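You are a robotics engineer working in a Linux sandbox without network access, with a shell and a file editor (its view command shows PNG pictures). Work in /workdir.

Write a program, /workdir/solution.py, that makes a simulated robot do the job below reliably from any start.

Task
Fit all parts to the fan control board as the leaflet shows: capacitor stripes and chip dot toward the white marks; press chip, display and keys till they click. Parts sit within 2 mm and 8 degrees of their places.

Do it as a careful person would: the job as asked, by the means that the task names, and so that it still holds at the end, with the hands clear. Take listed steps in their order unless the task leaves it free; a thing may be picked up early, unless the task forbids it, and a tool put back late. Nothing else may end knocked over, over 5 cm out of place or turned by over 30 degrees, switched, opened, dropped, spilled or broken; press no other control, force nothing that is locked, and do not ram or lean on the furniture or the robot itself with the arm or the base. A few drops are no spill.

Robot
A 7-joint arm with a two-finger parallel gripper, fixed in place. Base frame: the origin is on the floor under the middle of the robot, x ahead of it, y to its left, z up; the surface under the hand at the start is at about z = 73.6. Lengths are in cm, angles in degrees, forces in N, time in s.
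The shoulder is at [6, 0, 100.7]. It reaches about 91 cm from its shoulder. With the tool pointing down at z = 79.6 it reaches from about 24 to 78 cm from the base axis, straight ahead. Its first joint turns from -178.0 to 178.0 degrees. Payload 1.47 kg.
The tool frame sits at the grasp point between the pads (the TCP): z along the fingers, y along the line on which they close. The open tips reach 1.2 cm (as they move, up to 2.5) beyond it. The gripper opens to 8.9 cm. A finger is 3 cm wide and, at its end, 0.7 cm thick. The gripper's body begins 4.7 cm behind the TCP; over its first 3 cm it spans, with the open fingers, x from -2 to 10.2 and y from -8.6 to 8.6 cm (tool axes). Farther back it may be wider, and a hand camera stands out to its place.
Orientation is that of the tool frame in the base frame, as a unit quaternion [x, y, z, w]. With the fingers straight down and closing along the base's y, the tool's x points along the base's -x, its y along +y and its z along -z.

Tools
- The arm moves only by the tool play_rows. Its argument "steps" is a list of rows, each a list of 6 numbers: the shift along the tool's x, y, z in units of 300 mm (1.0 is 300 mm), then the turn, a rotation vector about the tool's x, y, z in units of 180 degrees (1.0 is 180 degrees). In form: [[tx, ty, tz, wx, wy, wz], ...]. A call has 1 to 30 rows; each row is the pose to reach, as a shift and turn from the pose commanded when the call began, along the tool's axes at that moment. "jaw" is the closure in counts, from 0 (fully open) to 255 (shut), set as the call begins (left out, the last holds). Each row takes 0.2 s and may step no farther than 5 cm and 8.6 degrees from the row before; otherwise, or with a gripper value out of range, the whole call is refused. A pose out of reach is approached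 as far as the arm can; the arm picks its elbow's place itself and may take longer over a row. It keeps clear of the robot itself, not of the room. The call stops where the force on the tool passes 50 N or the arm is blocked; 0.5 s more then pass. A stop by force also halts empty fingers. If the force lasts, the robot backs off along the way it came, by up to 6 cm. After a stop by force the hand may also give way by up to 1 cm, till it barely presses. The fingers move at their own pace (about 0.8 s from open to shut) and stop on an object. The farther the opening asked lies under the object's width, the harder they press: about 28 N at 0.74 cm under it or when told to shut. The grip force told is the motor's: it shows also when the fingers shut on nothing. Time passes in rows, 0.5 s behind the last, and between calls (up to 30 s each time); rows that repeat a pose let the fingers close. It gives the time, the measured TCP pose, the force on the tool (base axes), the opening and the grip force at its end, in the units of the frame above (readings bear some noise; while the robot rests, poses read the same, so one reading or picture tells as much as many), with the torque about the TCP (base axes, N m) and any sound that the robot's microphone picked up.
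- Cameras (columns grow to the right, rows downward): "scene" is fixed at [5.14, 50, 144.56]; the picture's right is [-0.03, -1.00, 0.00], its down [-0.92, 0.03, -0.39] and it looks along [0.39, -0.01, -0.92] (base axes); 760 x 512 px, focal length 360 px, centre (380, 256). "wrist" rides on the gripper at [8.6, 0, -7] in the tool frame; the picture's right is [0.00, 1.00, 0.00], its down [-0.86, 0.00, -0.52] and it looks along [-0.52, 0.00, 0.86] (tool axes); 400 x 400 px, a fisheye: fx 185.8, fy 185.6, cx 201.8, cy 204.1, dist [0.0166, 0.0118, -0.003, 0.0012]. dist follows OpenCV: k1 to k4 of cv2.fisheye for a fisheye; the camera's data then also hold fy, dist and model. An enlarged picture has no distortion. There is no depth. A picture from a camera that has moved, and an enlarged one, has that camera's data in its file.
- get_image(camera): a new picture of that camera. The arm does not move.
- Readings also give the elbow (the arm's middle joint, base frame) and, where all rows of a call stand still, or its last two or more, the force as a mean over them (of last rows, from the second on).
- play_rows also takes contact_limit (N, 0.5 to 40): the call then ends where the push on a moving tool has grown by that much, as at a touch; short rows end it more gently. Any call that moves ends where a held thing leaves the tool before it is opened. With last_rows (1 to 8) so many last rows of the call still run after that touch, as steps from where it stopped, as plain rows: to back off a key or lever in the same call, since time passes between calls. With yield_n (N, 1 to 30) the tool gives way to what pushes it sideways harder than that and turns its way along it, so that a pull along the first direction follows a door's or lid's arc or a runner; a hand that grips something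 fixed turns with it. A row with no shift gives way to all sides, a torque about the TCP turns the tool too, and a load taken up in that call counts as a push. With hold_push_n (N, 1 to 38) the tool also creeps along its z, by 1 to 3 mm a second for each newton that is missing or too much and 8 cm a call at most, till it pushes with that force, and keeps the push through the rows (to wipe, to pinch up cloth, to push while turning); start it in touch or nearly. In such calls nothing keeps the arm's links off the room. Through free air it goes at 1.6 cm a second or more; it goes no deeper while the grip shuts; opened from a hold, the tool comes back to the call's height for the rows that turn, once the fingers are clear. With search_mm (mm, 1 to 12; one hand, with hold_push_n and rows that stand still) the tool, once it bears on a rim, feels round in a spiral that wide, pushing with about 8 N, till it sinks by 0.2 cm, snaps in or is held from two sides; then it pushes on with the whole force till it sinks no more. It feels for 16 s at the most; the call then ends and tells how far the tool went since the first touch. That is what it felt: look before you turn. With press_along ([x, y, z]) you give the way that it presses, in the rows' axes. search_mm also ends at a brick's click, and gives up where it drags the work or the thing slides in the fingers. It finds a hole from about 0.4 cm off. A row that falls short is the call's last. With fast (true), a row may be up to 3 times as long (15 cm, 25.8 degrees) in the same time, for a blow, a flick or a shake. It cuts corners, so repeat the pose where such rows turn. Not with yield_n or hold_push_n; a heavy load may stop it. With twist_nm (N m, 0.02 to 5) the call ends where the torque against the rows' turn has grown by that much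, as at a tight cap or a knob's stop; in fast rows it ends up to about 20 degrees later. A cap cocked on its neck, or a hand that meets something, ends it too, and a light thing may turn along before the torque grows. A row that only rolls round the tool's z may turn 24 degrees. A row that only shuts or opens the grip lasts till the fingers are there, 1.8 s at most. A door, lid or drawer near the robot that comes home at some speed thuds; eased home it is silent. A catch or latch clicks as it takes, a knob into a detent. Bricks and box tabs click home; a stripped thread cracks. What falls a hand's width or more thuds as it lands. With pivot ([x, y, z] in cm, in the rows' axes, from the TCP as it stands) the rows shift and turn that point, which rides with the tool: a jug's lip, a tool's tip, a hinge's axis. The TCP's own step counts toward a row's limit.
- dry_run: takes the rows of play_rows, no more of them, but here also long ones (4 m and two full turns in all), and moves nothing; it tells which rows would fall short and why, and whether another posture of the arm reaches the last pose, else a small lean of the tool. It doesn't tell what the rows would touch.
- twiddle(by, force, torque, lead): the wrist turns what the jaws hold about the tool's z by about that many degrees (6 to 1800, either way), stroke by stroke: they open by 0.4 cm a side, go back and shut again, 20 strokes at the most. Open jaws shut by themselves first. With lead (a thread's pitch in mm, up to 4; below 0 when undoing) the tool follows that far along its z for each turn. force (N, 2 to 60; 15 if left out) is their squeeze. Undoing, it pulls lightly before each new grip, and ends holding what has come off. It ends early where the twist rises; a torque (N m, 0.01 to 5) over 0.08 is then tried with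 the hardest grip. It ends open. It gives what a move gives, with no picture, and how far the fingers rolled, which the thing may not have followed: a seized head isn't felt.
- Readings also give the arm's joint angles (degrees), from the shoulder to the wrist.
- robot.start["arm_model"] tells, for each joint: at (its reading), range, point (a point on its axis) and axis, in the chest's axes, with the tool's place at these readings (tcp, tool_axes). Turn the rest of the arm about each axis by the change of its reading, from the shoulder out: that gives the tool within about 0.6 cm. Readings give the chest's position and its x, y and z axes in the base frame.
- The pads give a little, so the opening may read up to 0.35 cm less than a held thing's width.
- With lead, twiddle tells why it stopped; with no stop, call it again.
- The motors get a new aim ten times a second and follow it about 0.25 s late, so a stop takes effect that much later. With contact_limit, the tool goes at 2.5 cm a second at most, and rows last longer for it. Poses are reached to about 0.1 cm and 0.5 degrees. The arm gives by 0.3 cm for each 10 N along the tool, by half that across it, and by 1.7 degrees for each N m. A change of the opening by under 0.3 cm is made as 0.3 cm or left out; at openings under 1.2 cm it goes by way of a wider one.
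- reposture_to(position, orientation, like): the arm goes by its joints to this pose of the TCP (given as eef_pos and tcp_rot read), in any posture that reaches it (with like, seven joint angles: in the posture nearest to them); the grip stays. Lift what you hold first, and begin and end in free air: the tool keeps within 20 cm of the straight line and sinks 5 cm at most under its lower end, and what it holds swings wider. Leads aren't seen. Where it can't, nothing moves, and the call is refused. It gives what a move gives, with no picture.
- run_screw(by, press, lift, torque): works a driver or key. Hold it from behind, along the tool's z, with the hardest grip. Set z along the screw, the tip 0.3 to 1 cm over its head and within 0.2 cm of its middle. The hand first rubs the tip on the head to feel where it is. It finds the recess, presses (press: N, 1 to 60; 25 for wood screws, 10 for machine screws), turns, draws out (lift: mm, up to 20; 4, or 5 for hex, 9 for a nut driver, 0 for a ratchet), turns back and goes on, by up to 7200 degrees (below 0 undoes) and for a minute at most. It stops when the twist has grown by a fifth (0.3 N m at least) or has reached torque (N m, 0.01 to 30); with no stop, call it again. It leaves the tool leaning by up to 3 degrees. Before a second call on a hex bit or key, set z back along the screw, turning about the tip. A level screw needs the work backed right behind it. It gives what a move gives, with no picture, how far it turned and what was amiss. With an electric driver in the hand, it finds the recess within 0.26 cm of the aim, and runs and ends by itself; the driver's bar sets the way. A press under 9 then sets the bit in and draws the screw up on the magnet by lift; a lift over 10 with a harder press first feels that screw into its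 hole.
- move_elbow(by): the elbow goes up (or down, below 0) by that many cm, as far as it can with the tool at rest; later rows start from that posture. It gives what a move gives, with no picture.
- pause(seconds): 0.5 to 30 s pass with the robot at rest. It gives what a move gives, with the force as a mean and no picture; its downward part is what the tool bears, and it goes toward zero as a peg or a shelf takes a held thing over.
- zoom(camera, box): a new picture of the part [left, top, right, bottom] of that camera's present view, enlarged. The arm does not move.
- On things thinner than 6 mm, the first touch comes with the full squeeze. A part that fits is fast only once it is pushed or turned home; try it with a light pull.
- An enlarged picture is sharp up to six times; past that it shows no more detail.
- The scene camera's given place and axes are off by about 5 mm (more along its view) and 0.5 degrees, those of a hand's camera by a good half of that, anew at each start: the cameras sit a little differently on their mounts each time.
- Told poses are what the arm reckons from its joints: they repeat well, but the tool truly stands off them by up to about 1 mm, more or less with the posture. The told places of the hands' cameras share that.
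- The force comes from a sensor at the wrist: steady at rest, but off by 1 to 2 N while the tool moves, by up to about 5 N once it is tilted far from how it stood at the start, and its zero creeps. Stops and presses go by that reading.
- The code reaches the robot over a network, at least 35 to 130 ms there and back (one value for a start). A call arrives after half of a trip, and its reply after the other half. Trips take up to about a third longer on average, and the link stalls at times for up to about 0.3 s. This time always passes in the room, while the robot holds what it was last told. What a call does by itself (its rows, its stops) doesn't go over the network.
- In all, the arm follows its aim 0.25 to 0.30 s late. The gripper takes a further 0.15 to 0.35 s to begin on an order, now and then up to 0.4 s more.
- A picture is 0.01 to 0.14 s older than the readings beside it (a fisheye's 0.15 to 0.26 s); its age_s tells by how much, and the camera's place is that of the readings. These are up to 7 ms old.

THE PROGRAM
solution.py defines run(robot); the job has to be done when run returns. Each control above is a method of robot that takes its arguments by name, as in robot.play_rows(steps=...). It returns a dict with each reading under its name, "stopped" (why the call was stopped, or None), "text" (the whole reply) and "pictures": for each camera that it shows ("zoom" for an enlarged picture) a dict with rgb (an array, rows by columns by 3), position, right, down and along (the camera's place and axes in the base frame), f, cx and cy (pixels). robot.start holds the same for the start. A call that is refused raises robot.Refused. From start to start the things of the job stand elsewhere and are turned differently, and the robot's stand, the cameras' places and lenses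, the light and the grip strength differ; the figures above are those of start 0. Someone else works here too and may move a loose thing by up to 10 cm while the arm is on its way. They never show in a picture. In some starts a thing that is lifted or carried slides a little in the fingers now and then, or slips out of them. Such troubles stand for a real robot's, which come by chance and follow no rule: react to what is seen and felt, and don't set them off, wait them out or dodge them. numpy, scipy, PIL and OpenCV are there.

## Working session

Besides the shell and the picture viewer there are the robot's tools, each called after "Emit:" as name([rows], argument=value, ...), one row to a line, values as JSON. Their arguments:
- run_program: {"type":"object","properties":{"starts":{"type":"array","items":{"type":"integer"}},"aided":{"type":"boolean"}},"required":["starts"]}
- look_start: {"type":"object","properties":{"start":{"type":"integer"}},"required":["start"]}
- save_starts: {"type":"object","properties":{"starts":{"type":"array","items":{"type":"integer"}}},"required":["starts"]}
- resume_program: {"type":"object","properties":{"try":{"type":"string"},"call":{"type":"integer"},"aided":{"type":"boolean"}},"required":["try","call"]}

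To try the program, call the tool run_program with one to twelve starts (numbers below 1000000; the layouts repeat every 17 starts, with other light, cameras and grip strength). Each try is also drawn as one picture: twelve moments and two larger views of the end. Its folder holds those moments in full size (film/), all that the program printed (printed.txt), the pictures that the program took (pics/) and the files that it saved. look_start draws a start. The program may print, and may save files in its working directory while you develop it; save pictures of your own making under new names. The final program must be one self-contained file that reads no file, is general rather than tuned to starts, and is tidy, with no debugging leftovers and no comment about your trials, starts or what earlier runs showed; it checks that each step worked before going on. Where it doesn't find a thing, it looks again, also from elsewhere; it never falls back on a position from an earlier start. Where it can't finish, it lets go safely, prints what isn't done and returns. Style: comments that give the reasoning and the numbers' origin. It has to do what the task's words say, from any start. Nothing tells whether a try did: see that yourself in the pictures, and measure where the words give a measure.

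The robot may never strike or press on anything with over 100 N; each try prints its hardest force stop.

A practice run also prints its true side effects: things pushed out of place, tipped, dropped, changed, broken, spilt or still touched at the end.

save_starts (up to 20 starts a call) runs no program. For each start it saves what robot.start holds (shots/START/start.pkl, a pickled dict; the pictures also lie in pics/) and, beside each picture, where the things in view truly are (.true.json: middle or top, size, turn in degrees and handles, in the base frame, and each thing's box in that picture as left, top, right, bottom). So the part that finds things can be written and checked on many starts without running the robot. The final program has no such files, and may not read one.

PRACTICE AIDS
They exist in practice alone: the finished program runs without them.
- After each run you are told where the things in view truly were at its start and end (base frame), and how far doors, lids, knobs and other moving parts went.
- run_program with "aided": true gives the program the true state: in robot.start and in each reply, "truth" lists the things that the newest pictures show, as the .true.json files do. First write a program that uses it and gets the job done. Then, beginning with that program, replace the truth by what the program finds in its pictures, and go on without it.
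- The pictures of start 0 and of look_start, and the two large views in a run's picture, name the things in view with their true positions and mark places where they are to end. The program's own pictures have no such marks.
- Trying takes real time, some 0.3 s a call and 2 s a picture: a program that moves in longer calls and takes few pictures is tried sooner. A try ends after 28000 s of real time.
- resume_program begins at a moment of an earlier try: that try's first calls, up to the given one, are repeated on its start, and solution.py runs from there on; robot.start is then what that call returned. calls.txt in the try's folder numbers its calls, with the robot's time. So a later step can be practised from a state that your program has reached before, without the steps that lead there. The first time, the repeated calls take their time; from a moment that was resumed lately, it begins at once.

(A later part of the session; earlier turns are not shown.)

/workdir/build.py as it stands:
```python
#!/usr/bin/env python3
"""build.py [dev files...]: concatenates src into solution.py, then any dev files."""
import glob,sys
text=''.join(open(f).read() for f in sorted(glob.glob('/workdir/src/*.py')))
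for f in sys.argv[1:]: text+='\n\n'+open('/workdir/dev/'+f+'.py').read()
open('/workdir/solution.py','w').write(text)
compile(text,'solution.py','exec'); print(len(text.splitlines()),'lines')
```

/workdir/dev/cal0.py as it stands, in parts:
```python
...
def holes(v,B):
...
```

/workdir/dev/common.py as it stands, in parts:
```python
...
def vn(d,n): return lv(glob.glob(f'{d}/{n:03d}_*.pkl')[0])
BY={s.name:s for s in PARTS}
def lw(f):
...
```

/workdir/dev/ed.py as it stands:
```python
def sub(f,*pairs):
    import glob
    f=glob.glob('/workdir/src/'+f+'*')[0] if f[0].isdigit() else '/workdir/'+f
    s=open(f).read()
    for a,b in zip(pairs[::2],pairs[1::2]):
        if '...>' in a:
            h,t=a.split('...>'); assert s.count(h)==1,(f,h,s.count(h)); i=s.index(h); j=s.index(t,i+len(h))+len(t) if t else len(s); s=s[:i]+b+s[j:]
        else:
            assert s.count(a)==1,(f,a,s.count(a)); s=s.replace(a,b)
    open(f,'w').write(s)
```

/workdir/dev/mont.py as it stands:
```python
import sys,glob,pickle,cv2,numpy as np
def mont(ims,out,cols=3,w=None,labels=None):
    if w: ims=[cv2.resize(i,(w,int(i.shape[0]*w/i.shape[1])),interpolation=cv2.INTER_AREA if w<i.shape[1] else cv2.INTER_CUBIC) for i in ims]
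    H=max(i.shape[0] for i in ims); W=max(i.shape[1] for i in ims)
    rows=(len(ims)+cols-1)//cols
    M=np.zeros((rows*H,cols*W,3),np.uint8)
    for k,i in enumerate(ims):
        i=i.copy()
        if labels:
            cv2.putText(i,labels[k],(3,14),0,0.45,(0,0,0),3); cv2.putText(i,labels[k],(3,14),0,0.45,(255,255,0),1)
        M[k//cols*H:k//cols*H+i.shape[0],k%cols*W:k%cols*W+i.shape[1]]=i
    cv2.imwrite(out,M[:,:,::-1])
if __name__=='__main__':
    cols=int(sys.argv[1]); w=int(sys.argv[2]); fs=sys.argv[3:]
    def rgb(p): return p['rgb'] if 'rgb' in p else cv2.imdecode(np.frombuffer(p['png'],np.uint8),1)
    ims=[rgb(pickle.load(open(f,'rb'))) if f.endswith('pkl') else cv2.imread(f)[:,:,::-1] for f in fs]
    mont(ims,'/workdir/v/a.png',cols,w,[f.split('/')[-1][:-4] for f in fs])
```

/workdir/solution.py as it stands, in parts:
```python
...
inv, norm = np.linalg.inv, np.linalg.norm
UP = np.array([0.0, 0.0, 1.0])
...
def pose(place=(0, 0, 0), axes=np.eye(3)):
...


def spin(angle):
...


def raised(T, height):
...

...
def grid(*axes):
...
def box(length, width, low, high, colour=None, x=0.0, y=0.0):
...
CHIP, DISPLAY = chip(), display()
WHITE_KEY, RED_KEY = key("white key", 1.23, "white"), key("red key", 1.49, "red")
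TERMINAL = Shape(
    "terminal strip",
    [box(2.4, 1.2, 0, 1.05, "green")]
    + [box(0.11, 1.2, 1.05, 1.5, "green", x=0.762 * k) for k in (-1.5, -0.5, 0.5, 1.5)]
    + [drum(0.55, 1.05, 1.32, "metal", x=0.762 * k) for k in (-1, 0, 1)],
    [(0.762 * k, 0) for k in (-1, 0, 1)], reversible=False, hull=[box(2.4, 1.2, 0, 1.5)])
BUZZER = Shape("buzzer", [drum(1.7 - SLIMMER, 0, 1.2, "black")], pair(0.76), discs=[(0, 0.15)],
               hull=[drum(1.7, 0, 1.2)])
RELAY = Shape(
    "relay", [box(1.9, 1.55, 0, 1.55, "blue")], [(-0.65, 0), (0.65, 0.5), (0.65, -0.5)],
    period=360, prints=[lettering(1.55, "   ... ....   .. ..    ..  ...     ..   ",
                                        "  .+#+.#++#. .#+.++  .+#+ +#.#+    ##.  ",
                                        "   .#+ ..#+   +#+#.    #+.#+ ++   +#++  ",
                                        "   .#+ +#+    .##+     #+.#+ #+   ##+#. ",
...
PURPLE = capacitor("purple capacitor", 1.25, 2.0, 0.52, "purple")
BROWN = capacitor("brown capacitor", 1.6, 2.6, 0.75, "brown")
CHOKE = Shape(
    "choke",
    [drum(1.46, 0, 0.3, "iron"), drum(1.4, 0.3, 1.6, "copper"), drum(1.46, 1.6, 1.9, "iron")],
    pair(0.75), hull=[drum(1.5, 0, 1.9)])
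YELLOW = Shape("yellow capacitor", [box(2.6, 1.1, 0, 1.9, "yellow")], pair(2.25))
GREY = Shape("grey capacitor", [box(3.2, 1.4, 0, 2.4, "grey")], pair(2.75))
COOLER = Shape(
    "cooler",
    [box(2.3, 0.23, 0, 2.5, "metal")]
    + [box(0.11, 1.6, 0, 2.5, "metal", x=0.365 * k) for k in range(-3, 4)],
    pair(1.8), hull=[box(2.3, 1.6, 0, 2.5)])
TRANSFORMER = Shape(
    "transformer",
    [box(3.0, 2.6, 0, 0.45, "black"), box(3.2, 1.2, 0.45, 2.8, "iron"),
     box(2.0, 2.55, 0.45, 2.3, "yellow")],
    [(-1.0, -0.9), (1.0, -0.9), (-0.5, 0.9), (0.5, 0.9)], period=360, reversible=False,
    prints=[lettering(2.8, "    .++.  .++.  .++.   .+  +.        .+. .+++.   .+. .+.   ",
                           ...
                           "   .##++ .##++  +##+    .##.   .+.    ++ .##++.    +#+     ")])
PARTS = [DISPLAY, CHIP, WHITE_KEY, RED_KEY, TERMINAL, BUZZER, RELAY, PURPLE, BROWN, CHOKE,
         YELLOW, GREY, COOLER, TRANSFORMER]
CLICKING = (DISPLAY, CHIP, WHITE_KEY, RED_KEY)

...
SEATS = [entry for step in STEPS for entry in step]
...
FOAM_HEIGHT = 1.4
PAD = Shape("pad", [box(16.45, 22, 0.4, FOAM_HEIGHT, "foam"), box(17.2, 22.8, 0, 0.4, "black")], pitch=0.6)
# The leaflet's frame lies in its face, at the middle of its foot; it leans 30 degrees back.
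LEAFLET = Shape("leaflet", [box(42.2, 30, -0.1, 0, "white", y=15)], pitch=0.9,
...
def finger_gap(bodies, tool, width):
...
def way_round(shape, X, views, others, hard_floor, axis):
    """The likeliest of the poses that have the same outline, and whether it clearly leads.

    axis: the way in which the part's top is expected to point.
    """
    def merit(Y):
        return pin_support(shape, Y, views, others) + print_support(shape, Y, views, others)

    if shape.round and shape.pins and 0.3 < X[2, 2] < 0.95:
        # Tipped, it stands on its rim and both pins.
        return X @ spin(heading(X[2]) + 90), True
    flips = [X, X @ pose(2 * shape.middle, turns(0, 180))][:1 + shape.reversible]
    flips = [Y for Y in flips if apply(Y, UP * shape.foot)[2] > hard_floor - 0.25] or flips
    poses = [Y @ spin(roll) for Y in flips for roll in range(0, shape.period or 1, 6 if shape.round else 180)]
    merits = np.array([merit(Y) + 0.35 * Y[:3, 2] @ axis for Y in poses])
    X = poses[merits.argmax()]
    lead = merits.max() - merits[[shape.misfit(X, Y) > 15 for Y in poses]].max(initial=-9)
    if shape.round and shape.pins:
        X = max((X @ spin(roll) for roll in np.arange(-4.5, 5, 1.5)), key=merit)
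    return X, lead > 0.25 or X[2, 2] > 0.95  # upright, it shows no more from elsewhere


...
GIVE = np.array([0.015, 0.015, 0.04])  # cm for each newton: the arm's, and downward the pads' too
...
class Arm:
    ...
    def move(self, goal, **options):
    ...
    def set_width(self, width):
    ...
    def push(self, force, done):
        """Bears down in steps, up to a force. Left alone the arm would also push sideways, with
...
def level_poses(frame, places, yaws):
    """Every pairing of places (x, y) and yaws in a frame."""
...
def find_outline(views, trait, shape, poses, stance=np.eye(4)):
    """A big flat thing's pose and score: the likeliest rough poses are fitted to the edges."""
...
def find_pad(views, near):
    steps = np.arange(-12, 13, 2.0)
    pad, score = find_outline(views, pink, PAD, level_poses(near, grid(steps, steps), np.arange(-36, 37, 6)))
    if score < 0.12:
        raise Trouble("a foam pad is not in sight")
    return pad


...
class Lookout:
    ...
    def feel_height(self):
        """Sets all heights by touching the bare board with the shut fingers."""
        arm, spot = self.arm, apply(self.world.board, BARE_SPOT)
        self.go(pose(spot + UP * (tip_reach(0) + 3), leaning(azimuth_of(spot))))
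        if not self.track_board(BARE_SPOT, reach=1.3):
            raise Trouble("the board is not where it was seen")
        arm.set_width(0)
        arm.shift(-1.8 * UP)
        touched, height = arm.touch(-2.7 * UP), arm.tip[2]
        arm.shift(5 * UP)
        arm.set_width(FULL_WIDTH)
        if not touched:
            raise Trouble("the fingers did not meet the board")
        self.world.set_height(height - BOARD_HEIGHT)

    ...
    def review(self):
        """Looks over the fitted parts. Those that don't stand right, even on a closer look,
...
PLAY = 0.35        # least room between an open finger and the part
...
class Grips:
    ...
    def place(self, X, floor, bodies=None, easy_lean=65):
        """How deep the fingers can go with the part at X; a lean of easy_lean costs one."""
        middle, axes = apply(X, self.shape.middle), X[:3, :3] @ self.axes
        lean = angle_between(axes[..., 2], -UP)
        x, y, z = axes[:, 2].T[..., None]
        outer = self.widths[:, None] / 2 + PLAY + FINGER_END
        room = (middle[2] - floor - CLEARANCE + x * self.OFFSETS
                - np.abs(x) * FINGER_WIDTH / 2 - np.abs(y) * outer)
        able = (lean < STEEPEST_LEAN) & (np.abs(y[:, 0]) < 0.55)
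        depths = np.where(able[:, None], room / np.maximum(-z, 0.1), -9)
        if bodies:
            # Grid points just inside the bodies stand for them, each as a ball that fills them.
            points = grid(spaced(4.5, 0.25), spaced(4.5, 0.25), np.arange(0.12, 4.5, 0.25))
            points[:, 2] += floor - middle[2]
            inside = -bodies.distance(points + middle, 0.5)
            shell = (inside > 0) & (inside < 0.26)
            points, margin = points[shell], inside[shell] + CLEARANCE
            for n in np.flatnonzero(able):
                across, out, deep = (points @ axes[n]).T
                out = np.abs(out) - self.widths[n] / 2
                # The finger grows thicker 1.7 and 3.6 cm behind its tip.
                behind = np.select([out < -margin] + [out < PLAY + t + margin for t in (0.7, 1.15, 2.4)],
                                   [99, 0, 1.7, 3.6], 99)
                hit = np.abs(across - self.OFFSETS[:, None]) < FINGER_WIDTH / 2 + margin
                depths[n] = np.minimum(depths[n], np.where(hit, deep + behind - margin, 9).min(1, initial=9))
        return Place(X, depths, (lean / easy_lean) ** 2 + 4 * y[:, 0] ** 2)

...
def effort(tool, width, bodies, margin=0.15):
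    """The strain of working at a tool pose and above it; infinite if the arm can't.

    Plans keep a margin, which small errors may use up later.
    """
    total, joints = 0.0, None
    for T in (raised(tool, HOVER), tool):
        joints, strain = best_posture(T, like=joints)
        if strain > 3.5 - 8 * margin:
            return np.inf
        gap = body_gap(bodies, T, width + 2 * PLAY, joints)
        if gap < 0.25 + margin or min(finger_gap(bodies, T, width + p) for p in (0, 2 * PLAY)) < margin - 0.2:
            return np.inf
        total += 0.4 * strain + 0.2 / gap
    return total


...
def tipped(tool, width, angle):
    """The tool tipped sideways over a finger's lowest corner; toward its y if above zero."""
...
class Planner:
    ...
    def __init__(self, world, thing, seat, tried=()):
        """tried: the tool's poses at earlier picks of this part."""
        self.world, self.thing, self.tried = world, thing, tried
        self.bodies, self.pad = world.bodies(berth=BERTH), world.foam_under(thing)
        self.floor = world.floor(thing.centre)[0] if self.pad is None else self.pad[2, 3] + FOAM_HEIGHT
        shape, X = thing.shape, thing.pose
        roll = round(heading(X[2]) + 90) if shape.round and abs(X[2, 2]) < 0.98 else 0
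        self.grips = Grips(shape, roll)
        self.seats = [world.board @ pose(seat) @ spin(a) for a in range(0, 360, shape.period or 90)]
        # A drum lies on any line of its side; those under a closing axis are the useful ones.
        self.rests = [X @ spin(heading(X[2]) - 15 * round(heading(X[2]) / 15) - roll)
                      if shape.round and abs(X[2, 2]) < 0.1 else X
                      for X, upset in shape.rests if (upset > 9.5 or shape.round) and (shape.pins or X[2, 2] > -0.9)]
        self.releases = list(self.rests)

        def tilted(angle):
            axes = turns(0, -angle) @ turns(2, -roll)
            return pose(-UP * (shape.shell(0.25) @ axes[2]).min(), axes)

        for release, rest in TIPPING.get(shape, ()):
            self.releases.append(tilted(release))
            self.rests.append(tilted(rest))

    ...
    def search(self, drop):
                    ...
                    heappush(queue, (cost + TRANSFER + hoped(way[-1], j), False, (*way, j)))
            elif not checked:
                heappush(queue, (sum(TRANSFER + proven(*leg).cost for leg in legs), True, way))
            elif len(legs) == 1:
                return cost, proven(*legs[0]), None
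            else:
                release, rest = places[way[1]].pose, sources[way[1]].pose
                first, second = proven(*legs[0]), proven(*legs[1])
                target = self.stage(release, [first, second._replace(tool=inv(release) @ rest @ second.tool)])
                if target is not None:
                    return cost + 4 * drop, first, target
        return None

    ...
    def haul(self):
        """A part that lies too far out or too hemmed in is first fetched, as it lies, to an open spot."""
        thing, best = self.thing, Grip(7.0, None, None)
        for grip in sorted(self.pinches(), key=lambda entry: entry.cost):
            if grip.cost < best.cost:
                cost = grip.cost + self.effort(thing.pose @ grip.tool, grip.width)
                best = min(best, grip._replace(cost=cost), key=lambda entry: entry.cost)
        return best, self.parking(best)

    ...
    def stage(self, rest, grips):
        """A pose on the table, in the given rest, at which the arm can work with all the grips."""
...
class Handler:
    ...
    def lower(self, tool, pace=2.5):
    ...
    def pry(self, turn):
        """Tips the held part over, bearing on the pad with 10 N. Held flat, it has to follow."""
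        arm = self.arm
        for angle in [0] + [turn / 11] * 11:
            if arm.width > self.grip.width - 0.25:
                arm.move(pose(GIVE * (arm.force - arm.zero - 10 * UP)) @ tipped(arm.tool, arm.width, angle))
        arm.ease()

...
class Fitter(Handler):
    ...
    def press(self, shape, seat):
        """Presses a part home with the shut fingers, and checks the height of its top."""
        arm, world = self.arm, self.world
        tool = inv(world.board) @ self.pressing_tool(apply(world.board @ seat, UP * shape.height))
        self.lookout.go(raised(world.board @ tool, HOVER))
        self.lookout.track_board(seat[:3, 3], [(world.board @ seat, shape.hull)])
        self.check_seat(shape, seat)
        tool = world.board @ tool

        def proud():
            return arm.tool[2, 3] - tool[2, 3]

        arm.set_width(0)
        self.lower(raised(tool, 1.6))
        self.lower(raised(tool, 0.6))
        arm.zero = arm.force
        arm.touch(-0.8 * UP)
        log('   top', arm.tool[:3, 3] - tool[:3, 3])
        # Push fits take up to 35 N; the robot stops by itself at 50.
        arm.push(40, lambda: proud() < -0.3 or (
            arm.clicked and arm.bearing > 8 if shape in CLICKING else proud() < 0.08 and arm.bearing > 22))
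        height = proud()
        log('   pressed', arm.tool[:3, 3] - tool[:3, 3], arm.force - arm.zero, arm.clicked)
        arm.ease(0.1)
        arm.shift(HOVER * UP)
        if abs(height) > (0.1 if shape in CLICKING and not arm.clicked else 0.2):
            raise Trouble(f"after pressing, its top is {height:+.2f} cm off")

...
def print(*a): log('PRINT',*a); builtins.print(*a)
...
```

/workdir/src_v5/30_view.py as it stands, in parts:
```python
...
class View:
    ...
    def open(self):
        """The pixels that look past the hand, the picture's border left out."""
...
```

```bash
cd /workdir/dev; cat > e2.py <<'E'
from ed import sub
sub('00','''"""Fits all twenty parts to the fan control board, in the leaflet's order."""''',
'''"""Fits all twenty parts to the fan control board, in the leaflet's order.

1. The wrist camera finds the pads, the board and the leaflet. A touch gives the board's height,
   and its holes, seen from all sides, give the camera's mounting error.
2. The table is scanned, and edge models fitted to close views tell which part lies where.
3. Each part is picked up, if need be set down and gripped anew, and felt into its holes.
4. The shut fingers press it home; the click and the height of its top show that it is.
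5. In the end the whole board is looked over, and what doesn't stand right is fitted again.

A step that fails raises Trouble: the hand gets clear and empty, and the part is looked for anew.
"""''')
sub('50','''def leaning(azimuth''','''FAULTS = (Trouble, ValueError)  # the latter comes from a fit that has nothing to go on


def leaning(azimuth''')
sub('90','''            with suppress(Trouble):
                self.lookout.review()''','''            with suppress(*FAULTS):
                self.lookout.review()''',
'''            except Trouble as trouble:
                print(f"Looking''','''            except FAULTS as trouble:
                print(f"Looking''',
'''            except Trouble as trouble:
                print(f"{shape.name}: {trouble}")
                troubles += trouble.weight''','''            except FAULTS as trouble:
                print(f"{shape.name}: {trouble}")
                troubles += getattr(trouble, "weight", 1)''')
E
python3 e2.py; cd ..; cat > dev/lint.py <<'E'
import ast,re,collections
s=open('/workdir/solution.py').read(); t=ast.parse(s)
words=collections.Counter(re.findall(r'\w+',s))
names=set()
for n in ast.walk(t):
    if isinstance(n,(ast.FunctionDef,ast.ClassDef)): names.add(n.name)
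    if isinstance(n,ast.Name) and isinstance(n.ctx,ast.Store): names.add(n.id)
    if isinstance(n,ast.Attribute) and isinstance(n.ctx,ast.Store): names.add(n.attr)
    if isinstance(n,ast.alias): names.add(n.asname or n.name)
used={n.id for n in ast.walk(t) if isinstance(n,ast.Name) and isinstance(n.ctx,ast.Load)}|{n.attr for n in ast.walk(t) if isinstance(n,ast.Attribute) and isinstance(n.ctx,ast.Load)}
print('unused',sorted(names-used))
for f in ast.walk(t):
    if isinstance(f,ast.FunctionDef):
        ld={n.id for n in ast.walk(f) if isinstance(n,ast.Name) and isinstance(n.ctx,ast.Load)}
        st={n.id for n in ast.walk(f) if isinstance(n,ast.Name) and isinstance(n.ctx,ast.Store)}|{a.arg for a in f.args.args}
        if st-ld-{'_','self'}: print(f.name,st-ld-{'_','self'})
import builtins
args={a.arg for a in ast.walk(t) if isinstance(a,ast.arg)}|{h.name for h in ast.walk(t) if isinstance(h,ast.ExceptHandler)}
print('undefined',{n.id for n in ast.walk(t) if isinstance(n,ast.Name)}-names-args-set(dir(builtins)))
print('long',[(i+1,len(l)) for i,l in enumerate(s.split('\n')) if len(l)>105])
E
python3 build.py; python3 dev/lint.py; cat src/20_models.py src/25_hand.py src/30_view.py src/40_fit.py
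```

```text
2744 lines
unused ['PARTS', '_', '__init__', 'run', 'weight']
undefined set()
long [(454, 107), (899, 110), (1331, 109), (2060, 109), (2088, 110), (2124, 117), (2214, 110), (2244, 106), (2434, 108), (2656, 107)]


# ---------------------------------------------------------------------------
# Shapes. A part's frame lies in the middle of the face that it sits on, z up, pins
# below; x runs along the board, toward the white marks, once the part is fitted.
# ---------------------------------------------------------------------------

PIN_LENGTH, PIN_RADIUS = 0.5, 0.045
BEVEL = 0.015  # edges are rounded, so they show this far inside


def surface(solid, pitch, rim=True):
    """Points over a solid's faces; with rim, its edges and corners are among them."""
    def steps(half):
        if rim:
            return np.linspace(-half, half, int(np.ceil(2 * half / pitch)) + 1)
        return spaced(half, pitch)

    x, y, z = solid.half
    ends = grid(steps(x), steps(y), (-z, z))
    if solid.round:
        around = ring(spaced(180, min(np.degrees(pitch / x), 90))) * x
        faces = [ends[norm(ends[:, :2], axis=1) < 0.85 * x]] + [around + UP * h for h in steps(z)]
    else:
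        faces = [ends, grid((-x, x), steps(y), steps(z)), grid(steps(x), (-y, y), steps(z))]
    return np.unique(np.vstack(faces).round(4), axis=0) + solid.centre


class Shape:
    """Boxes and drums with marks on them, and the edges that these show a camera."""

    def __init__(self, name, solids, pins=(), discs=(), lines=(), prints=(), stripe=0,
                 period=180, reversible=True, hull=None, pitch=0.13):
        """pins: x, y. discs: x, radius (on the top). lines: pairs of points.
        prints: marks that tell which way round the part is.
        stripe: half angle of a stripe on the +x side.
        period: the turn about z after which the part fits again (0: any turn).
        reversible: whether its outline is much the same upside down.
        hull: the solids that fingers meet, where these differ from those seen.
        pitch: the spacing of points along the edges.
        """
        self.name, self.solids, self.pitch = name, solids, pitch
        self.prints, self.stripe, self.period = prints, stripe, period
        self.pins = [drum(2 * PIN_RADIUS, -PIN_LENGTH, 0, None, x, y) for x, y in pins]
        self.hull = (hull or solids) + self.pins
        self.round, self.reversible = solids[0].round, reversible
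        self.half = np.max([np.abs(s.centre[:2]) + s.half[:2] for s in solids], 0)
        self.height = max(s.centre[2] + s.half[2] for s in solids)
        self.foot = min(s.centre[2] - s.half[2] for s in self.hull)
        self.middle = UP * self.height / 2
        self.radius = np.hypot(self.half[0] if self.round else norm(self.half),
                               self.height / 2 - self.foot)
        self.bodies = Bodies([(pose(), solids)])
        edges = [self.real_edges(s) for s in solids] + [self.line(a, b) for a, b in lines]
        for x, radius in discs:
            out = ring(spaced(180, np.degrees(pitch / radius)))
            edges.append((out * radius + [x, 0, self.height], np.cross(UP, out)))
        self.points, self.tangents = (np.vstack(e) for e in zip(*edges))

    def shell(self, pitch):
        return np.vstack([surface(solid, pitch) for solid in self.hull])

    def misfit(self, A, B):
        """The angle between two poses, leaving out turns that don't matter for this part."""
        if not self.period:
            return angle_between(A[:3, 2], B[:3, 2])
        return min(norm(rotvec(inv(A) @ B @ spin(roll))) for roll in range(0, 360, self.period))

    def line(self, a, b, pitch=None):
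        a, b = np.array(a, float), np.array(b, float)
        steps = spaced(norm(b - a) / 2, pitch or self.pitch)[:, None]
        return (a + b) / 2 + steps * unit(b - a), np.ones_like(steps) * unit(b - a)

    def real_edges(self, solid):
        """Points and tangents on a solid's edges, save those buried or flush in its like."""
        rows = []
        if solid.round:
            out = ring(spaced(180, np.degrees(self.pitch / solid.half[0])))
            rows = [((n + side * UP) * solid.half, n, side * UP) for n in out for side in (-1, 1)]
        else:
            for k, s, t in product(range(3), (-1, 1), (-1, 1)):
                along, n, m = np.roll(np.eye(3), -k, 0) * [[1], [s], [t]]
                rows += [((n + m) * solid.half + along * d, n, m)
                         for d in spaced(solid.half[k], self.pitch)]
        points, n, m = (np.array(column) for column in zip(*rows))
        points = points + solid.centre
        colours = np.array([str(s.colour) for s in self.solids])
        around = []
        for s, t in ((1, 1), (1, -1), (-1, 1)):
            d = self.bodies.distances(points + 0.01 * (s * n + t * m))
            around.append(np.where(d.min(0) < 0, colours[d.argmin(0)], ""))
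        filled = (np.array(around) != "").sum(0)
        flush = (filled == 1) & (np.array(around) == str(solid.colour)).any(0)
        keep = (filled < 3) & ~flush
        points -= BEVEL * (n + m) * (filled == 0)[:, None]
        return points[keep], np.cross(n, m)[keep]

    def limbs(self, solid, eye, pitch=None, short=0.0):
        """The two lines along which a drum's side turns away from the eye."""
        toward = (eye - solid.centre)[:2]
        off = np.degrees(np.arccos(min(1.0, solid.half[0] / (norm(toward) + 1e-9))))
        sides = solid.centre + ring(heading(toward) + np.array([-off, off])) * solid.half[0]
        return [self.line(p - UP * (solid.half[2] - short), p + UP * solid.half[2], pitch)
                for p in sides]

    def edges(self, X, eye):
        """Points and tangents (base frame) of the edges that the part shows at pose X."""
        eye = apply(inv(X), eye)
        edges = [(self.points, self.tangents)]
        edges += [e for pin in self.pins for e in self.limbs(pin, eye, 0.07, short=0.15)]
        edges += [e for s in self.solids if s.round for e in self.limbs(s, eye)]
        for p in ring(np.array([-1, 1]) * self.stripe) * self.half[0] if self.stripe else ():
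            if angle_between(p, (eye - p) * [1, 1, 0]) < 70:
                edges.append(self.line(p + 0.3 * UP, p + (self.height - 0.1) * UP))
        points, tangents = (np.vstack(e) for e in zip(*edges))
        seen = ~self.bodies.hide(eye, points, -BEVEL - 0.008)
        return apply(X, points[seen]), tangents[seen] @ X[:3, :3].T

    def skin(self, X, eye):
        """Points (base frame) that fill the part's outline evenly, and the colour at each."""
        eye = apply(inv(X), eye)
        steps = spaced(self.radius, self.radius / 9)
        ends = self.middle + grid(steps, steps, [0]) @ rot(swing(UP, eye - self.middle)).T
        entries = self.bodies.entries(eye, ends, -0.04)
        hit = np.isfinite(entries.min(0))
        points = eye + (ends - eye)[hit] * entries.min(0)[hit, None]
        colours = np.array([s.colour for s in self.solids], object)[entries.argmin(0)[hit]]
        if self.stripe:
            lid = (norm(points[:, :2], axis=1) < 0.73 * self.half[0]) & (points[:, 2] > 1)
            colours[lid | (np.abs(heading(points.T)) < self.stripe) & (points[:, 2] > 0.1)] = "silver"
        return apply(X, points), colours

    @cached_property
    def rests(self):
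        """Poses in which the part stays on a level floor, each with the tilt that upsets it."""
        corners = []
        for s in self.hull:
            flat = ring(spaced(180, 15)) if s.round else grid((-1, 1), (-1, 1), [0])
            corners += [s.centre + (flat * (s.half[0] > PIN_RADIUS) + side * UP) * s.half
                        for side in (-1, 1)]
        corners = np.vstack(corners) - self.middle
        found = []
        for face in np.unique(ConvexHull(corners).equations.round(4), axis=0):
            R = rot(swing(face[:3] + [0, 1e-6, 0], -UP))
            foot = corners[np.abs(corners @ face[:3] + face[3]) < 0.002] @ R[:2].T
            upset = heading([-face[3], -ConvexHull(foot).equations[:, 2].max()])
            if upset > 6:
                found.append((pose(-UP * face[3] - R @ self.middle, R), upset))
        return found


# ---------------------------------------------------------------------------
# The robot's own body
# ---------------------------------------------------------------------------

# From the robot's arm model, with all joints at zero.
SHOULDER = np.array([6.0, 0.0, 100.7])
UPPER_ARM, FOREARM, WRIST = np.array([[5.25, 0, 29.3], [-7.75, 0, 34.25], [-7.6, 0, 24.65]])
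LOWEST, HIGHEST = np.array([[-175, -116, -175, -3, -175, -95, -175],
                            [175, 118, 175, 181, 175, 178, 175]])
# The robot's column, and the scene camera's mast behind it, which the elbow cannot pass.
MAST = np.array([-9.0, 19.0])
STAND = pose(), [drum(14, 55, 109, None, *SHOULDER[:2]), drum(8, 55, 150, None, *MAST)]
# The wrist camera in the tool frame, as its pictures tell it.
MOUNT = pose([8.61, -0.02, -7.02], rot([0, -31.13, 0]) @ rot(UP * 90))
FULL_WIDTH = 8.87
FINGER_WIDTH, FINGER_END = 3.0, 0.7
PAD_SETBACK = 0.1  # the rubber ends this far short of the tip


def tip_reach(width):
    """How far the tips stand past the TCP; measured by touching the table."""
    return np.interp(width, [0, 1.2, 2.4, 3.4, 4.4, FULL_WIDTH], [2.44, 2.52, 2.54, 2.5, 2.41, 1.2])


def hand_solids(width):
    """Finger ends, the rest of the gripper and the camera; measured in side views."""
    tip = tip_reach(width)
    knuckle = np.interp(width, [0, 3, FULL_WIDTH], [5.8, 6.4, 8.6]) - width / 2

    def both(thickness, low, high, length=FINGER_WIDTH):
        return [box(length, thickness, low, high, y=s * (width + thickness) / 2) for s in (-1, 1)]

    ends = both(FINGER_END, tip - 1.7, tip) + both(1.15, tip - 3.6, tip - 1.7)
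    gripper = (both(2.4, tip - 5.2, tip - 3.6) + both(3.6, tip - 7, tip - 5.2)
               + both(knuckle, -9, tip - 7, 3.6)
               + [box(4, 9.6, -8, -4.7), box(7.4, 9.6, -15, -8), box(3, 3.3, -12.7, -8.7, x=-4)])
    camera = [box(2.6, 2.6, -9.4, -6.4, x=9.1), box(6, 1.6, -14, -8.6, x=6.5)]
    return ends, gripper, camera


@lru_cache(maxsize=None)
def hand_points(width):
    """Points over the finger ends and over all else, finely enough to catch a part's corner."""
    ends, gripper, camera = hand_solids(width)
    return (np.vstack([surface(s, p) for s, p in zip(ends, (0.35, 0.35, 0.6, 0.6))]),
            np.vstack([surface(s, 1.5) for s in gripper + camera]))


def forward(joints):
    """The tool's pose, and centres and radii of balls that enclose the arm's links."""
    q = joints
    upper = turns(2, q[0]) @ turns(1, q[1]) @ turns(2, q[2])
    fore = upper @ turns(1, q[3])
    last = fore @ turns(2, q[4]) @ turns(1, q[5])
    elbow = SHOULDER + upper @ UPPER_ARM
    wrist = elbow + fore @ FOREARM
    tool = pose(wrist + last @ WRIST, last @ turns(2, q[6] + 180))
    balls = np.vstack([elbow, wrist - np.outer([0, 7, 14, 21, 28], fore[:, 2]),
                       apply(tool, np.outer([-17, -21, -25], UP))])
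    return tool, balls, np.array([7, 6.5, 5.5, 5.5, 5.5, 5.5, 5.5, 4.8, 4.8])


def postures(tool, rolls):
    """The arm's postures for a tool pose, two for each angle of the last joint, and their strain.

    The last joint's angle places the wrist, its distance from the shoulder gives the
    elbow's angle, and the other joints follow in closed form.
    """
    def pitch(v):
        return np.degrees(np.arctan2(v[..., 0], v[..., 2]))

    q7 = np.repeat(rolls, 2)
    last = tool[:3, :3] @ turns(2, -q7 - 180)
    back = (SHOULDER - tool[:3, 3]) @ last + WRIST
    a, b = norm(UPPER_ARM), norm(FOREARM)
    bend = np.degrees(np.arccos(np.clip(((back ** 2).sum(1) - a * a - b * b) / (2 * a * b), -1, 1)))
    q4 = bend + pitch(UPPER_ARM) - pitch(FOREARM)
    plain = -FOREARM - UPPER_ARM @ turns(1, q4)
    sine = -back[:, 1] / plain[:, 0]
    q5 = np.degrees(np.arcsin(np.clip(sine, -1, 1)))
    q5[1::2] = 180 - q5[1::2]
    plain[:, 0] *= np.cos(np.radians(q5))
    q6 = pitch(plain) - pitch(back)
    upper = last @ turns(1, -q6) @ turns(2, -q5) @ turns(1, -q4)
    sign = -np.sign(upper[:, 2, 0])
    q = wrap(np.c_[heading(upper[:, :, 2].T * sign), sign * angle_between(upper[:, :, 2], UP),
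                   heading([-upper[:, 2, 0] * sign, upper[:, 2, 1] * sign]), q4, q5, q6, q7])
    room = np.minimum(q - LOWEST, HIGHEST - q).min(1)
    spare = norm((SHOULDER + upper @ UPPER_ARM)[:, :2] - MAST, axis=1) - 13
    # Least strain: the elbow straight above and off the mast, the wrist not flipped, no joint
    # near its stop.
    strain = (2 * np.abs(upper[:, 2, 1]) + np.abs(q[:, 2]) / 200 + (q[:, 4] / 170) ** 4
              + np.exp(-room / 8) + np.exp(-bend / 12) + 0.5 * np.exp(-spare))
    able = (np.abs(sine) < 1) & (bend > 12) & (room > 3) & (spare > 0) & (upper[:, 2, 2] > -0.2)
    return q, np.where(able & (np.abs(upper[:, 2, 1]) < 0.6), strain, np.inf)


def best_posture(tool, fine=False, like=None):
    """like: a posture from which the arm has to get there in a straight move."""
    q, strain = postures(tool, np.arange(-171.0, 172, 2))
    if like is not None:
        strain[np.abs(q - like).max(1) > 35] = np.inf
    if fine:
        q, strain = postures(tool, q[strain.argmin(), 6] + np.linspace(-2, 2, 81))
    return q[strain.argmin()], strain.min()


def body_gap(bodies, tool, width, joints):
    """The least distance of the gripper (less its finger ends), camera and arm from the bodies."""
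    _, balls, radii = forward(joints)
    return min(bodies.distance(apply(tool, hand_points(round(width, 1))[1])).min(),
               (bodies.distance(balls, 10.0) - radii).min() + 0.5)


def finger_gap(bodies, tool, width):
    return bodies.distance(apply(tool, hand_points(round(width, 1))[0])).min()


# ---------------------------------------------------------------------------
# Pictures
# ---------------------------------------------------------------------------

def camera_pose(picture):
    u, _, v = np.linalg.svd(np.array([picture[k] for k in ("right", "down", "along")]).T)
    return pose(picture["position"], u @ v)


def to_pixels(lens, p):
    """Camera-frame points to array indices (the told centres count from the corner)."""
    if lens.get("model") == "fisheye":
        radius = np.hypot(p[..., 0], p[..., 1]) + 1e-9
        angle = np.arctan2(radius, p[..., 2])
        gain = angle * np.polyval([*lens["dist"][::-1], 1], angle ** 2) / radius
    else:
        gain = 1 / np.maximum(p[..., 2], 1e-3)
    return (p[..., :2] * gain[..., None] * [lens["f"], lens.get("fy", lens["f"])]
            + [lens["cx"] - 0.5, lens["cy"] - 0.5])


def sample(image, pixels):
    """Bilinear samples at a two-dimensional array of pixel places."""
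    return cv2.remap(image, pixels.astype(np.float32), None, cv2.INTER_LINEAR,
                     borderMode=cv2.BORDER_REPLICATE)


def blur(image, sigma):
    return cv2.GaussianBlur(image, (0, 0), sigma)


def tones(rgb):
    """Log brightness, log red/green and log blue/green: shade changes only the first."""
    r, g, b = np.moveaxis(np.log(np.asarray(rgb, np.float32) + 12), -1, 0)
    return np.stack([(r + g + b) / 3, r - g, b - g], -1)


class View:
    """A white-balanced picture, its camera, and the hand that blocks part of it."""

    # Brightness and two colour differences; the latter weigh more, as shadows lack them.
    OPPONENT = np.array([[0.33, 0.34, 0.33], [1.0, -1.0, 0.0], [-0.4, -0.4, 0.8]], np.float32)

    def __init__(self, rgb, lens, camera, hand, valid=None):
        self.rgb, self.lens, self.hand = rgb, lens, hand
        self.valid = np.ones(rgb.shape[:2], bool) if valid is None else valid
        self.set_camera(camera)

    def set_camera(self, camera):
        self.camera, self.eye, self.inverse = camera, camera[:3, 3], inv(camera)

    def project(self, points):
        return to_pixels(self.lens, apply(self.inverse, points))

    def rays(self, pixels):
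        flat = (np.asarray(pixels) + 0.5 - [self.lens["cx"], self.lens["cy"]]) / self.lens["f"]
        return flat @ self.camera[:3, :2].T + self.camera[:3, 2]

    def on_plane(self, pixels, height):
        rays = self.rays(pixels)
        return self.eye + rays * (height - self.eye[2]) / rays[..., 2:]

    def scale(self, point):
        """Pixels per cm at a point."""
        return self.lens["f"] / max(apply(self.inverse, point)[2], 1.0)

    def shows(self, points, others=None):
        """Which points lie in the picture, clear of the hand and of other bodies."""
        rows, columns = self.valid.shape
        u, v = np.round(np.clip(self.project(points), -1, 9999)).astype(int).T
        seen = (u > 1) & (v > 1) & (u < columns - 2) & (v < rows - 2)
        seen[seen] = self.valid[v[seen], u[seen]]
        for bodies, grow in ((self.hand, 0.0), (others, -0.04)):
            if bodies is not None and bodies.count and seen.any():
                seen[seen] = ~bodies.hide(self.eye, points[seen], grow)
        return seen

    @cached_property
    def open(self):
        """The pixels that look past the hand, the picture's border left out."""
        n = len(self.rgb)
        points = self.eye + 30 * self.rays(grid(range(2, n, 4), range(2, n, 4))[:, ::-1])
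        free = ~self.hand.hide(self.eye, points, 0.3).reshape(n // 4, -1)
        return ndimage.binary_erosion(np.kron(free, np.ones((4, 4))), iterations=2)

    def from_above(self, centre, half, scale):
        """The same picture as if the camera had looked straight down.

        A square of the level plane through the centre fills it at the given pixels
        per cm, so a thing that slides on that plane only shifts in the picture.
        """
        n = 2 * round(half * scale) + 1
        offset = (self.eye - centre) * scale
        lens = {"f": offset[2], "cx": n / 2 + offset[0], "cy": n / 2 - offset[1]}
        flat = View(np.zeros((n, n, 3)), lens, pose(self.eye, rot([180, 0, 0])), None)
        points = flat.on_plane(grid(range(n), range(n))[:, ::-1], centre[2])
        shrink = self.lens["f"] / norm(self.eye - centre) / scale
        source = blur(self.rgb, 0.4 * shrink) if shrink > 1.3 else self.rgb
        flat.rgb = sample(source, self.project(points).reshape(n, n, 2))
        coarse = points.reshape(n, n, 3)[1::3, 1::3]
        seen = self.shows(coarse.reshape(-1, 3)).reshape(coarse.shape[:2]).astype(np.uint8)
        flat.valid = cv2.erode(cv2.resize(seen, (n, n)), np.ones((5, 5))) > 0
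        return flat

    @cached_property
    def brightness(self):
        return np.median(tones(self.rgb[self.open][::7])[:, 0]) if self.open.any() else 5.0

    def tones_at(self, points):
        return tones(sample(self.rgb, self.project(points)[None])[0]) - [self.brightness, 0, 0]

    @cached_property
    def slopes(self):
        """Entries xx, xy and yy of the colour gradient's outer product."""
        image = blur(self.rgb @ self.OPPONENT.T, 0.8)
        dx, dy = (cv2.Scharr(image, cv2.CV_32F, *way, scale=1 / 32) for way in ((1, 0), (0, 1)))
        return np.stack([(dx * dx).sum(2), (dx * dy).sum(2), (dy * dy).sum(2)], -1)

    @cached_property
    def grain(self):
        """The gradient that noise and plain texture give."""
        strength = np.sqrt(self.slopes[..., 0] + self.slopes[..., 2])[self.valid]
        return max(np.percentile(strength, 40), 0.4) if strength.size else 1.0

    @cached_property
    def streaks(self):
        """How much each pixel stands out from the 0.6 cm around it, as a pin does (0 to 1)."""
        image = np.clip(self.rgb, 0, 255).astype(np.uint8)
        scale = self.lens["f"] / 21  # pixels per cm in a close view
        detail = blur(np.float32(image) - cv2.medianBlur(image, int(0.6 * scale) | 1), 0.8)
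        strength = ((detail @ self.OPPONENT.T) ** 2).sum(2)
        return blur(strength / (strength + 30 * np.median(strength) + 30), 0.035 * scale)

    def slope_across(self, pixels, normals):
        """Gradient along each row's normal, less what belongs to edges that run otherwise."""
        xx, xy, yy = np.moveaxis(sample(self.slopes, pixels), -1, 0)
        nx, ny = normals.T[:, :, None]
        across = np.maximum(xx * nx * nx + 2 * xy * nx * ny + yy * ny * ny, 0)
        return np.sqrt(across) * (across / (xx + yy + 1e-6)) ** 2


# ---------------------------------------------------------------------------
# Fitting shapes to pictures
# ---------------------------------------------------------------------------

def trace_edges(view, points, tangents, reach):
    """Look across each expected edge for a real one, mostly within reach (cm).

    Gives the normals in the picture, the offsets along them in pixels, and how
    clear each edge is (0 to 1).
    """
    pixels = view.project(points)
    normals = unit(view.project(points + 0.01 * tangents) - pixels) @ [[0, 1], [-1, 0]]
    sigma = max(reach * view.scale(points[0]), 1.0)
    steps = np.arange(-np.ceil(2.5 * sigma), np.ceil(2.5 * sigma) + 1)
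    slope = view.slope_across(pixels[:, None] + steps[:, None] * normals[:, None], normals)
    clear = slope ** 2 / (slope ** 2 + (2.5 * view.grain) ** 2)
    peak = (slope[:, 1:-1] >= slope[:, :-2]) & (slope[:, 1:-1] > slope[:, 2:])
    best = (peak * (clear * np.exp(-0.5 * (steps / sigma) ** 2))[:, 1:-1]).argmax(1)
    rows = np.arange(len(points))
    a, b, c = (slope[rows, best + k] for k in range(3))
    offsets = steps[best + 1] + np.clip((c - a) / (2 * (2 * b - a - c) + 1e-6), -0.5, 0.5)
    return normals, offsets, clear[rows, best + 1] * peak[rows, best], sigma


def seen_edges(shape, X, views, others):
    for view in views:
        points, tangents = shape.edges(X, view.eye)
        seen = view.shows(points, others)
        if seen.sum() > 2:
            yield view, points[seen], tangents[seen]


def edge_marks(shape, X, views, others=None):
    """For each edge point that should be visible: how well the pictures bear it out (0 to 1),
    and how much of its length shows. Five blanks go first, so that a few points prove little."""
    found = [np.zeros((2, 5))]
    for view, points, tangents in seen_edges(shape, X, views, others):
        _, offsets, clear, sigma = trace_edges(view, points, tangents, 0.27 * shape.pitch)
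        found.append([clear * np.exp(-0.5 * (offsets / sigma) ** 2),
                      norm(np.cross(tangents, unit(points - view.eye)), axis=1)])
    return np.hstack(found)


def edge_support(shape, X, views, others=None):
    return edge_marks(shape, X, views, others)[0].mean()


def refine(shape, X, views, slack, axes=np.eye(3), others=None, reach=0.1):
    """Pull a pose onto the edges in the pictures.

    slack: how far the pose may plausibly be off, as three shifts and three turns
    about the given axes.
    """
    slack, total = np.r_[slack[:3], np.radians(slack[3:])], np.zeros(6)
    for reach in np.geomspace(reach, 0.2 * shape.pitch, 7):
        middle = apply(X, shape.middle)
        rows = []
        for view, points, tangents in seen_edges(shape, X, views, others):
            normals, offsets, clear, sigma = trace_edges(view, points, tangents, reach)
            moved = view.project(points + 0.01 * np.eye(3)[:, None]) - view.project(points)
            push = (moved * normals).sum(2).T / 0.01
            lever = np.cross(points - middle, push)
            if shape.round:
                lever -= np.outer(lever @ X[:3, 2], X[:3, 2])  # edges tell little of its roll
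            rows.append(np.c_[np.c_[push @ axes, lever @ axes, offsets] / sigma, clear])
        if not rows:
            break
        rows = np.vstack(rows)
        slopes, offsets, clear = rows[:, :6], rows[:, 6], rows[:, 7]
        step = np.zeros(6)
        for _ in range(4):
            weighted = slopes.T * clear / (1 + 2 * (offsets - slopes @ step) ** 2)
            step = np.linalg.solve(weighted @ slopes + np.diag(slack ** -2.0),
                                   weighted @ offsets - total / slack ** 2)
        total += step
        X = pose(middle + axes @ step[:3], rot(np.degrees(axes @ step[3:]))) @ pose(-middle) @ X
    return X
```

```bash
cd /workdir/dev; for n in 454 899 1331 2060 2088 2124 2214 2244 2434 2656; do sed -n "${n}p" ../solution.py; done; cat > e3.py <<'E'
from ed import sub
sub('22','''PARTS = [DISPLAY, CHIP, WHITE_KEY, RED_KEY, TERMINAL, BUZZER, RELAY, PURPLE, BROWN, CHOKE,
         YELLOW, GREY, COOLER, TRANSFORMER]
''','',
'''box(17.2, 22.8, 0, 0.4, "black")], pitch=0.6)''','''box(17.2, 22.8, 0, 0.4, "black")],
            pitch=0.6)''')
sub('45','''    poses = [Y @ spin(roll) for Y in flips for roll in range(0, shape.period or 1, 6 if shape.round else 180)]''',
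'''    rolls = range(0, shape.period or 1, 6 if shape.round else 180)
    poses = [Y @ spin(roll) for Y in flips for roll in rolls]''')
sub('60','''    pad, score = find_outline(views, pink, PAD, level_poses(near, grid(steps, steps), np.arange(-36, 37, 6)))''',
'''    pad, score = find_outline(views, pink, PAD, level_poses(
        near, grid(steps, steps), np.arange(-36, 37, 6)))''')
sub('82','''                depths[n] = np.minimum(depths[n], np.where(hit, deep + behind - margin, 9).min(1, initial=9))''',
'''                limits = np.where(hit, deep + behind - margin, 9).min(1, initial=9)
                depths[n] = np.minimum(depths[n], limits)''',
'''        if gap < 0.25 + margin or min(finger_gap(bodies, T, width + p) for p in (0, 2 * PLAY)) < margin - 0.2:''',
'''        if gap < 0.25 + margin or any(finger_gap(bodies, T, width + play) < margin - 0.2
                                      for play in (0, 2 * PLAY)):''',
'''                      for X, upset in shape.rests if (upset > 9.5 or shape.round) and (shape.pins or X[2, 2] > -0.9)]''',
'''                      for X, upset in shape.rests
                      if (upset > 9.5 or shape.round) and (shape.pins or X[2, 2] > -0.9)]''',
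'''                target = self.stage(release, [first, second._replace(tool=inv(release) @ rest @ second.tool)])''',
'''                second = second._replace(tool=inv(release) @ rest @ second.tool)
                target = self.stage(release, [first, second])''',
'''"""A part that lies too far out or too hemmed in is first fetched, as it lies, to an open spot."""''',
'''"""A part too far out or too hemmed in is first fetched, as it lies, to an open spot."""''')
sub('85','''                arm.move(pose(GIVE * (arm.force - arm.zero - 10 * UP)) @ tipped(arm.tool, arm.width, angle))''',
'''                give = pose(GIVE * (arm.force - arm.zero - 10 * UP))
                arm.move(give @ tipped(arm.tool, arm.width, angle))''')
sub('90','''        arm.set_width(0)
        self.lower(raised(tool, 1.6))''','''        def home():
            if shape in CLICKING:
                return arm.clicked and arm.bearing > 8
            return proud() < 0.08 and arm.bearing > 22

        arm.set_width(0)
        self.lower(raised(tool, 1.6))''',
'''        arm.push(40, lambda: proud() < -0.3 or (
            arm.clicked and arm.bearing > 8 if shape in CLICKING else proud() < 0.08 and arm.bearing > 22))''',
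'''        arm.push(40, lambda: home() or proud() < -0.3)''')
s=open('common.py').read().replace('BY={s.name:s for s in PARTS}','PARTS=list(dict.fromkeys(s for s,_ in SEATS)); BY={s.name:s for s in PARTS}'); open('common.py','w').write(s)
E
python3 e3.py; cd ..; python3 build.py; python3 dev/lint.py; grep -n -i -E 'trial|\bstarts?\b.*#|#.*\bstarts?\b|\brun[s ]|debug|truth|open\(' solution.py | head -20; cd dev; timeout 560 python3 p7.py "range(17)" | cut -c1-220 | tail -40
```

```text
PAD = Shape("pad", [box(16.45, 22, 0.4, FOAM_HEIGHT, "foam"), box(17.2, 22.8, 0, 0.4, "black")], pitch=0.6)
    poses = [Y @ spin(roll) for Y in flips for roll in range(0, shape.period or 1, 6 if shape.round else 180)]
    pad, score = find_outline(views, pink, PAD, level_poses(near, grid(steps, steps), np.arange(-36, 37, 6)))
                depths[n] = np.minimum(depths[n], np.where(hit, deep + behind - margin, 9).min(1, initial=9))
        if gap < 0.25 + margin or min(finger_gap(bodies, T, width + p) for p in (0, 2 * PLAY)) < margin - 0.2:
                      for X, upset in shape.rests if (upset > 9.5 or shape.round) and (shape.pins or X[2, 2] > -0.9)]
                target = self.stage(release, [first, second._replace(tool=inv(release) @ rest @ second.tool)])
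        """A part that lies too far out or too hemmed in is first fetched, as it lies, to an open spot."""
                arm.move(pose(GIVE * (arm.force - arm.zero - 10 * UP)) @ tipped(arm.tool, arm.width, angle))
            arm.clicked and arm.bearing > 8 if shape in CLICKING else proud() < 0.08 and arm.bearing > 22))
2754 lines
unused ['_', '__init__', 'run', 'weight']
undefined set()
long []
175:# below; x runs along the board, toward the white marks, once the part is fitted.
662:    def open(self):
718:        """Gradient along each row's normal, less what belongs to edges that run otherwise."""
1730:        """Runs a search on wide views; if it fails, on more of them."""
2599:            # A relay's pins are tight from the start. Others are only helped once they are part
029_start34 13s: brown  t90 >t180 c4.1 >t90 c2.9 seat c3.9 | choke t90 >t90 c1.5 >t90 c1.5 seat c4.3
020_start1 17s: choke t90 >t90d c1.3 >t180 c4.0 >t90 c3.6 seat c4.4 | yellow t90 >t90 c0.8 >t180 c2.9 >t90 c1.7 seat c2.5
020_start2 12s: brown  t90 >t180 c3.3 >t90 c3.0 seat c3.7
029_start37 17s: buried chip 0.44 | buried chip 0.64 | buried chip 0.62 | buried chip 0.62 | choke t90 >t90 c3.9 >t180 c3.7 >t90 c3.6 seat c4.3 | yellow t90 >t90 c1.1 >t180 c2.8 >t90 c1.7 seat c2.5 | cooler t90 >t180 c1.
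021_start4 11s: choke t90 >t90 c2.5 >t90 c1.0 seat c4.2 | yellow t180 >t90d c5.8 seat c2.5
029_start39 15s: buzzer t0 >t25 c1.2 >t25 c1.1 >t25 c1.1 >t25 c1.1 >t25 c1.1 LOOP | brown  t90 >t180 c3.2 >t90 c3.0 seat c3.7 | choke t90 seat c5.2 | yellow t90 >t90 c1.0 >t90 c1.3 seat c3.3
029_start40 13s: buried chip 0.60 | buried chip 0.66 | buried chip 0.73 | brown  t90 >t90d c0.9 >t180 c3.2 >t90 c3.0 seat c3.6
029_start41 10s: choke t90 >t90 c1.4 >t90 c1.0 seat c5.2 | grey c t90 >t180 c2.3 >t90 c1.6 seat c2.4
029_start42 14s: brown  t90 >t180 c3.5 >t90 c3.0 seat c3.7 | yellow t90 >t90 c1.0 >t180 c2.6 >t90 c1.7 seat c2.5 | cooler t90 >t180 c1.8 >t90 c1.7 seat c2.5
019_start9 10s: brown  t93 >t180 c2.5 >t90 c3.0 seat c3.7
029_start44 11s: choke t90 >t90d c2.0 seat c5.1 | yellow t90 >t90 c1.2 >t180 c2.8 >t90 c1.7 seat c2.4
029_start45 20s: buried display 0.38 | buried grey capacitor 0.59 | buzzer t0 >t25 c1.6 >t25 c1.1 >t25 c1.1 >t25 c1.1 >t25 c1.1 LOOP | brown  t90 >t180d c3.0 >t90 c2.9 seat c3.7 | choke t90 >t90d c2.2 >t180d c3.4 >t90 c3
029_start46 15s: buzzer t0 >t25 c1.3 >t25 c1.1 >t25 c1.1 >t25 c1.1 >t25 c1.1 LOOP
029_start47 18s: buried chip 0.40 | buried display 0.45 | buried chip 0.38 | buried display 0.41 | buried display 0.41 | brown  t90 >t180 c2.7 >t90 c2.9 seat c3.7 | choke t90 >t180d c3.5 >t90 c3.6 seat c4.3 | yellow t90 
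021_start14 12s: brown  t90 >t180 c3.0 >t90 c2.9 seat c3.7
029_start49 24s: buried chip 0.72 | buzzer t31 >t31 c2.0 >t25 c1.2 >t25 c1.5 >t25 c1.5 >t25 c1.5 LOOP | brown  t90 >t180 c3.2 >t90 c3.0 seat c3.7 | choke t90 >t180 c4.0 >t90 c3.7 seat c4.3 | yellow t90 >t180 c3.3 >t90 c1
029_start50 11s: brown  t90 >t180 c3.3 >t90 c2.9 seat c3.8
```

```bash
cd /workdir; rm -rf src_v6; cp -r src src_v6; cp solution.py solution_v6.py; python3 -c "import solution"
```

```text
(no output)
```

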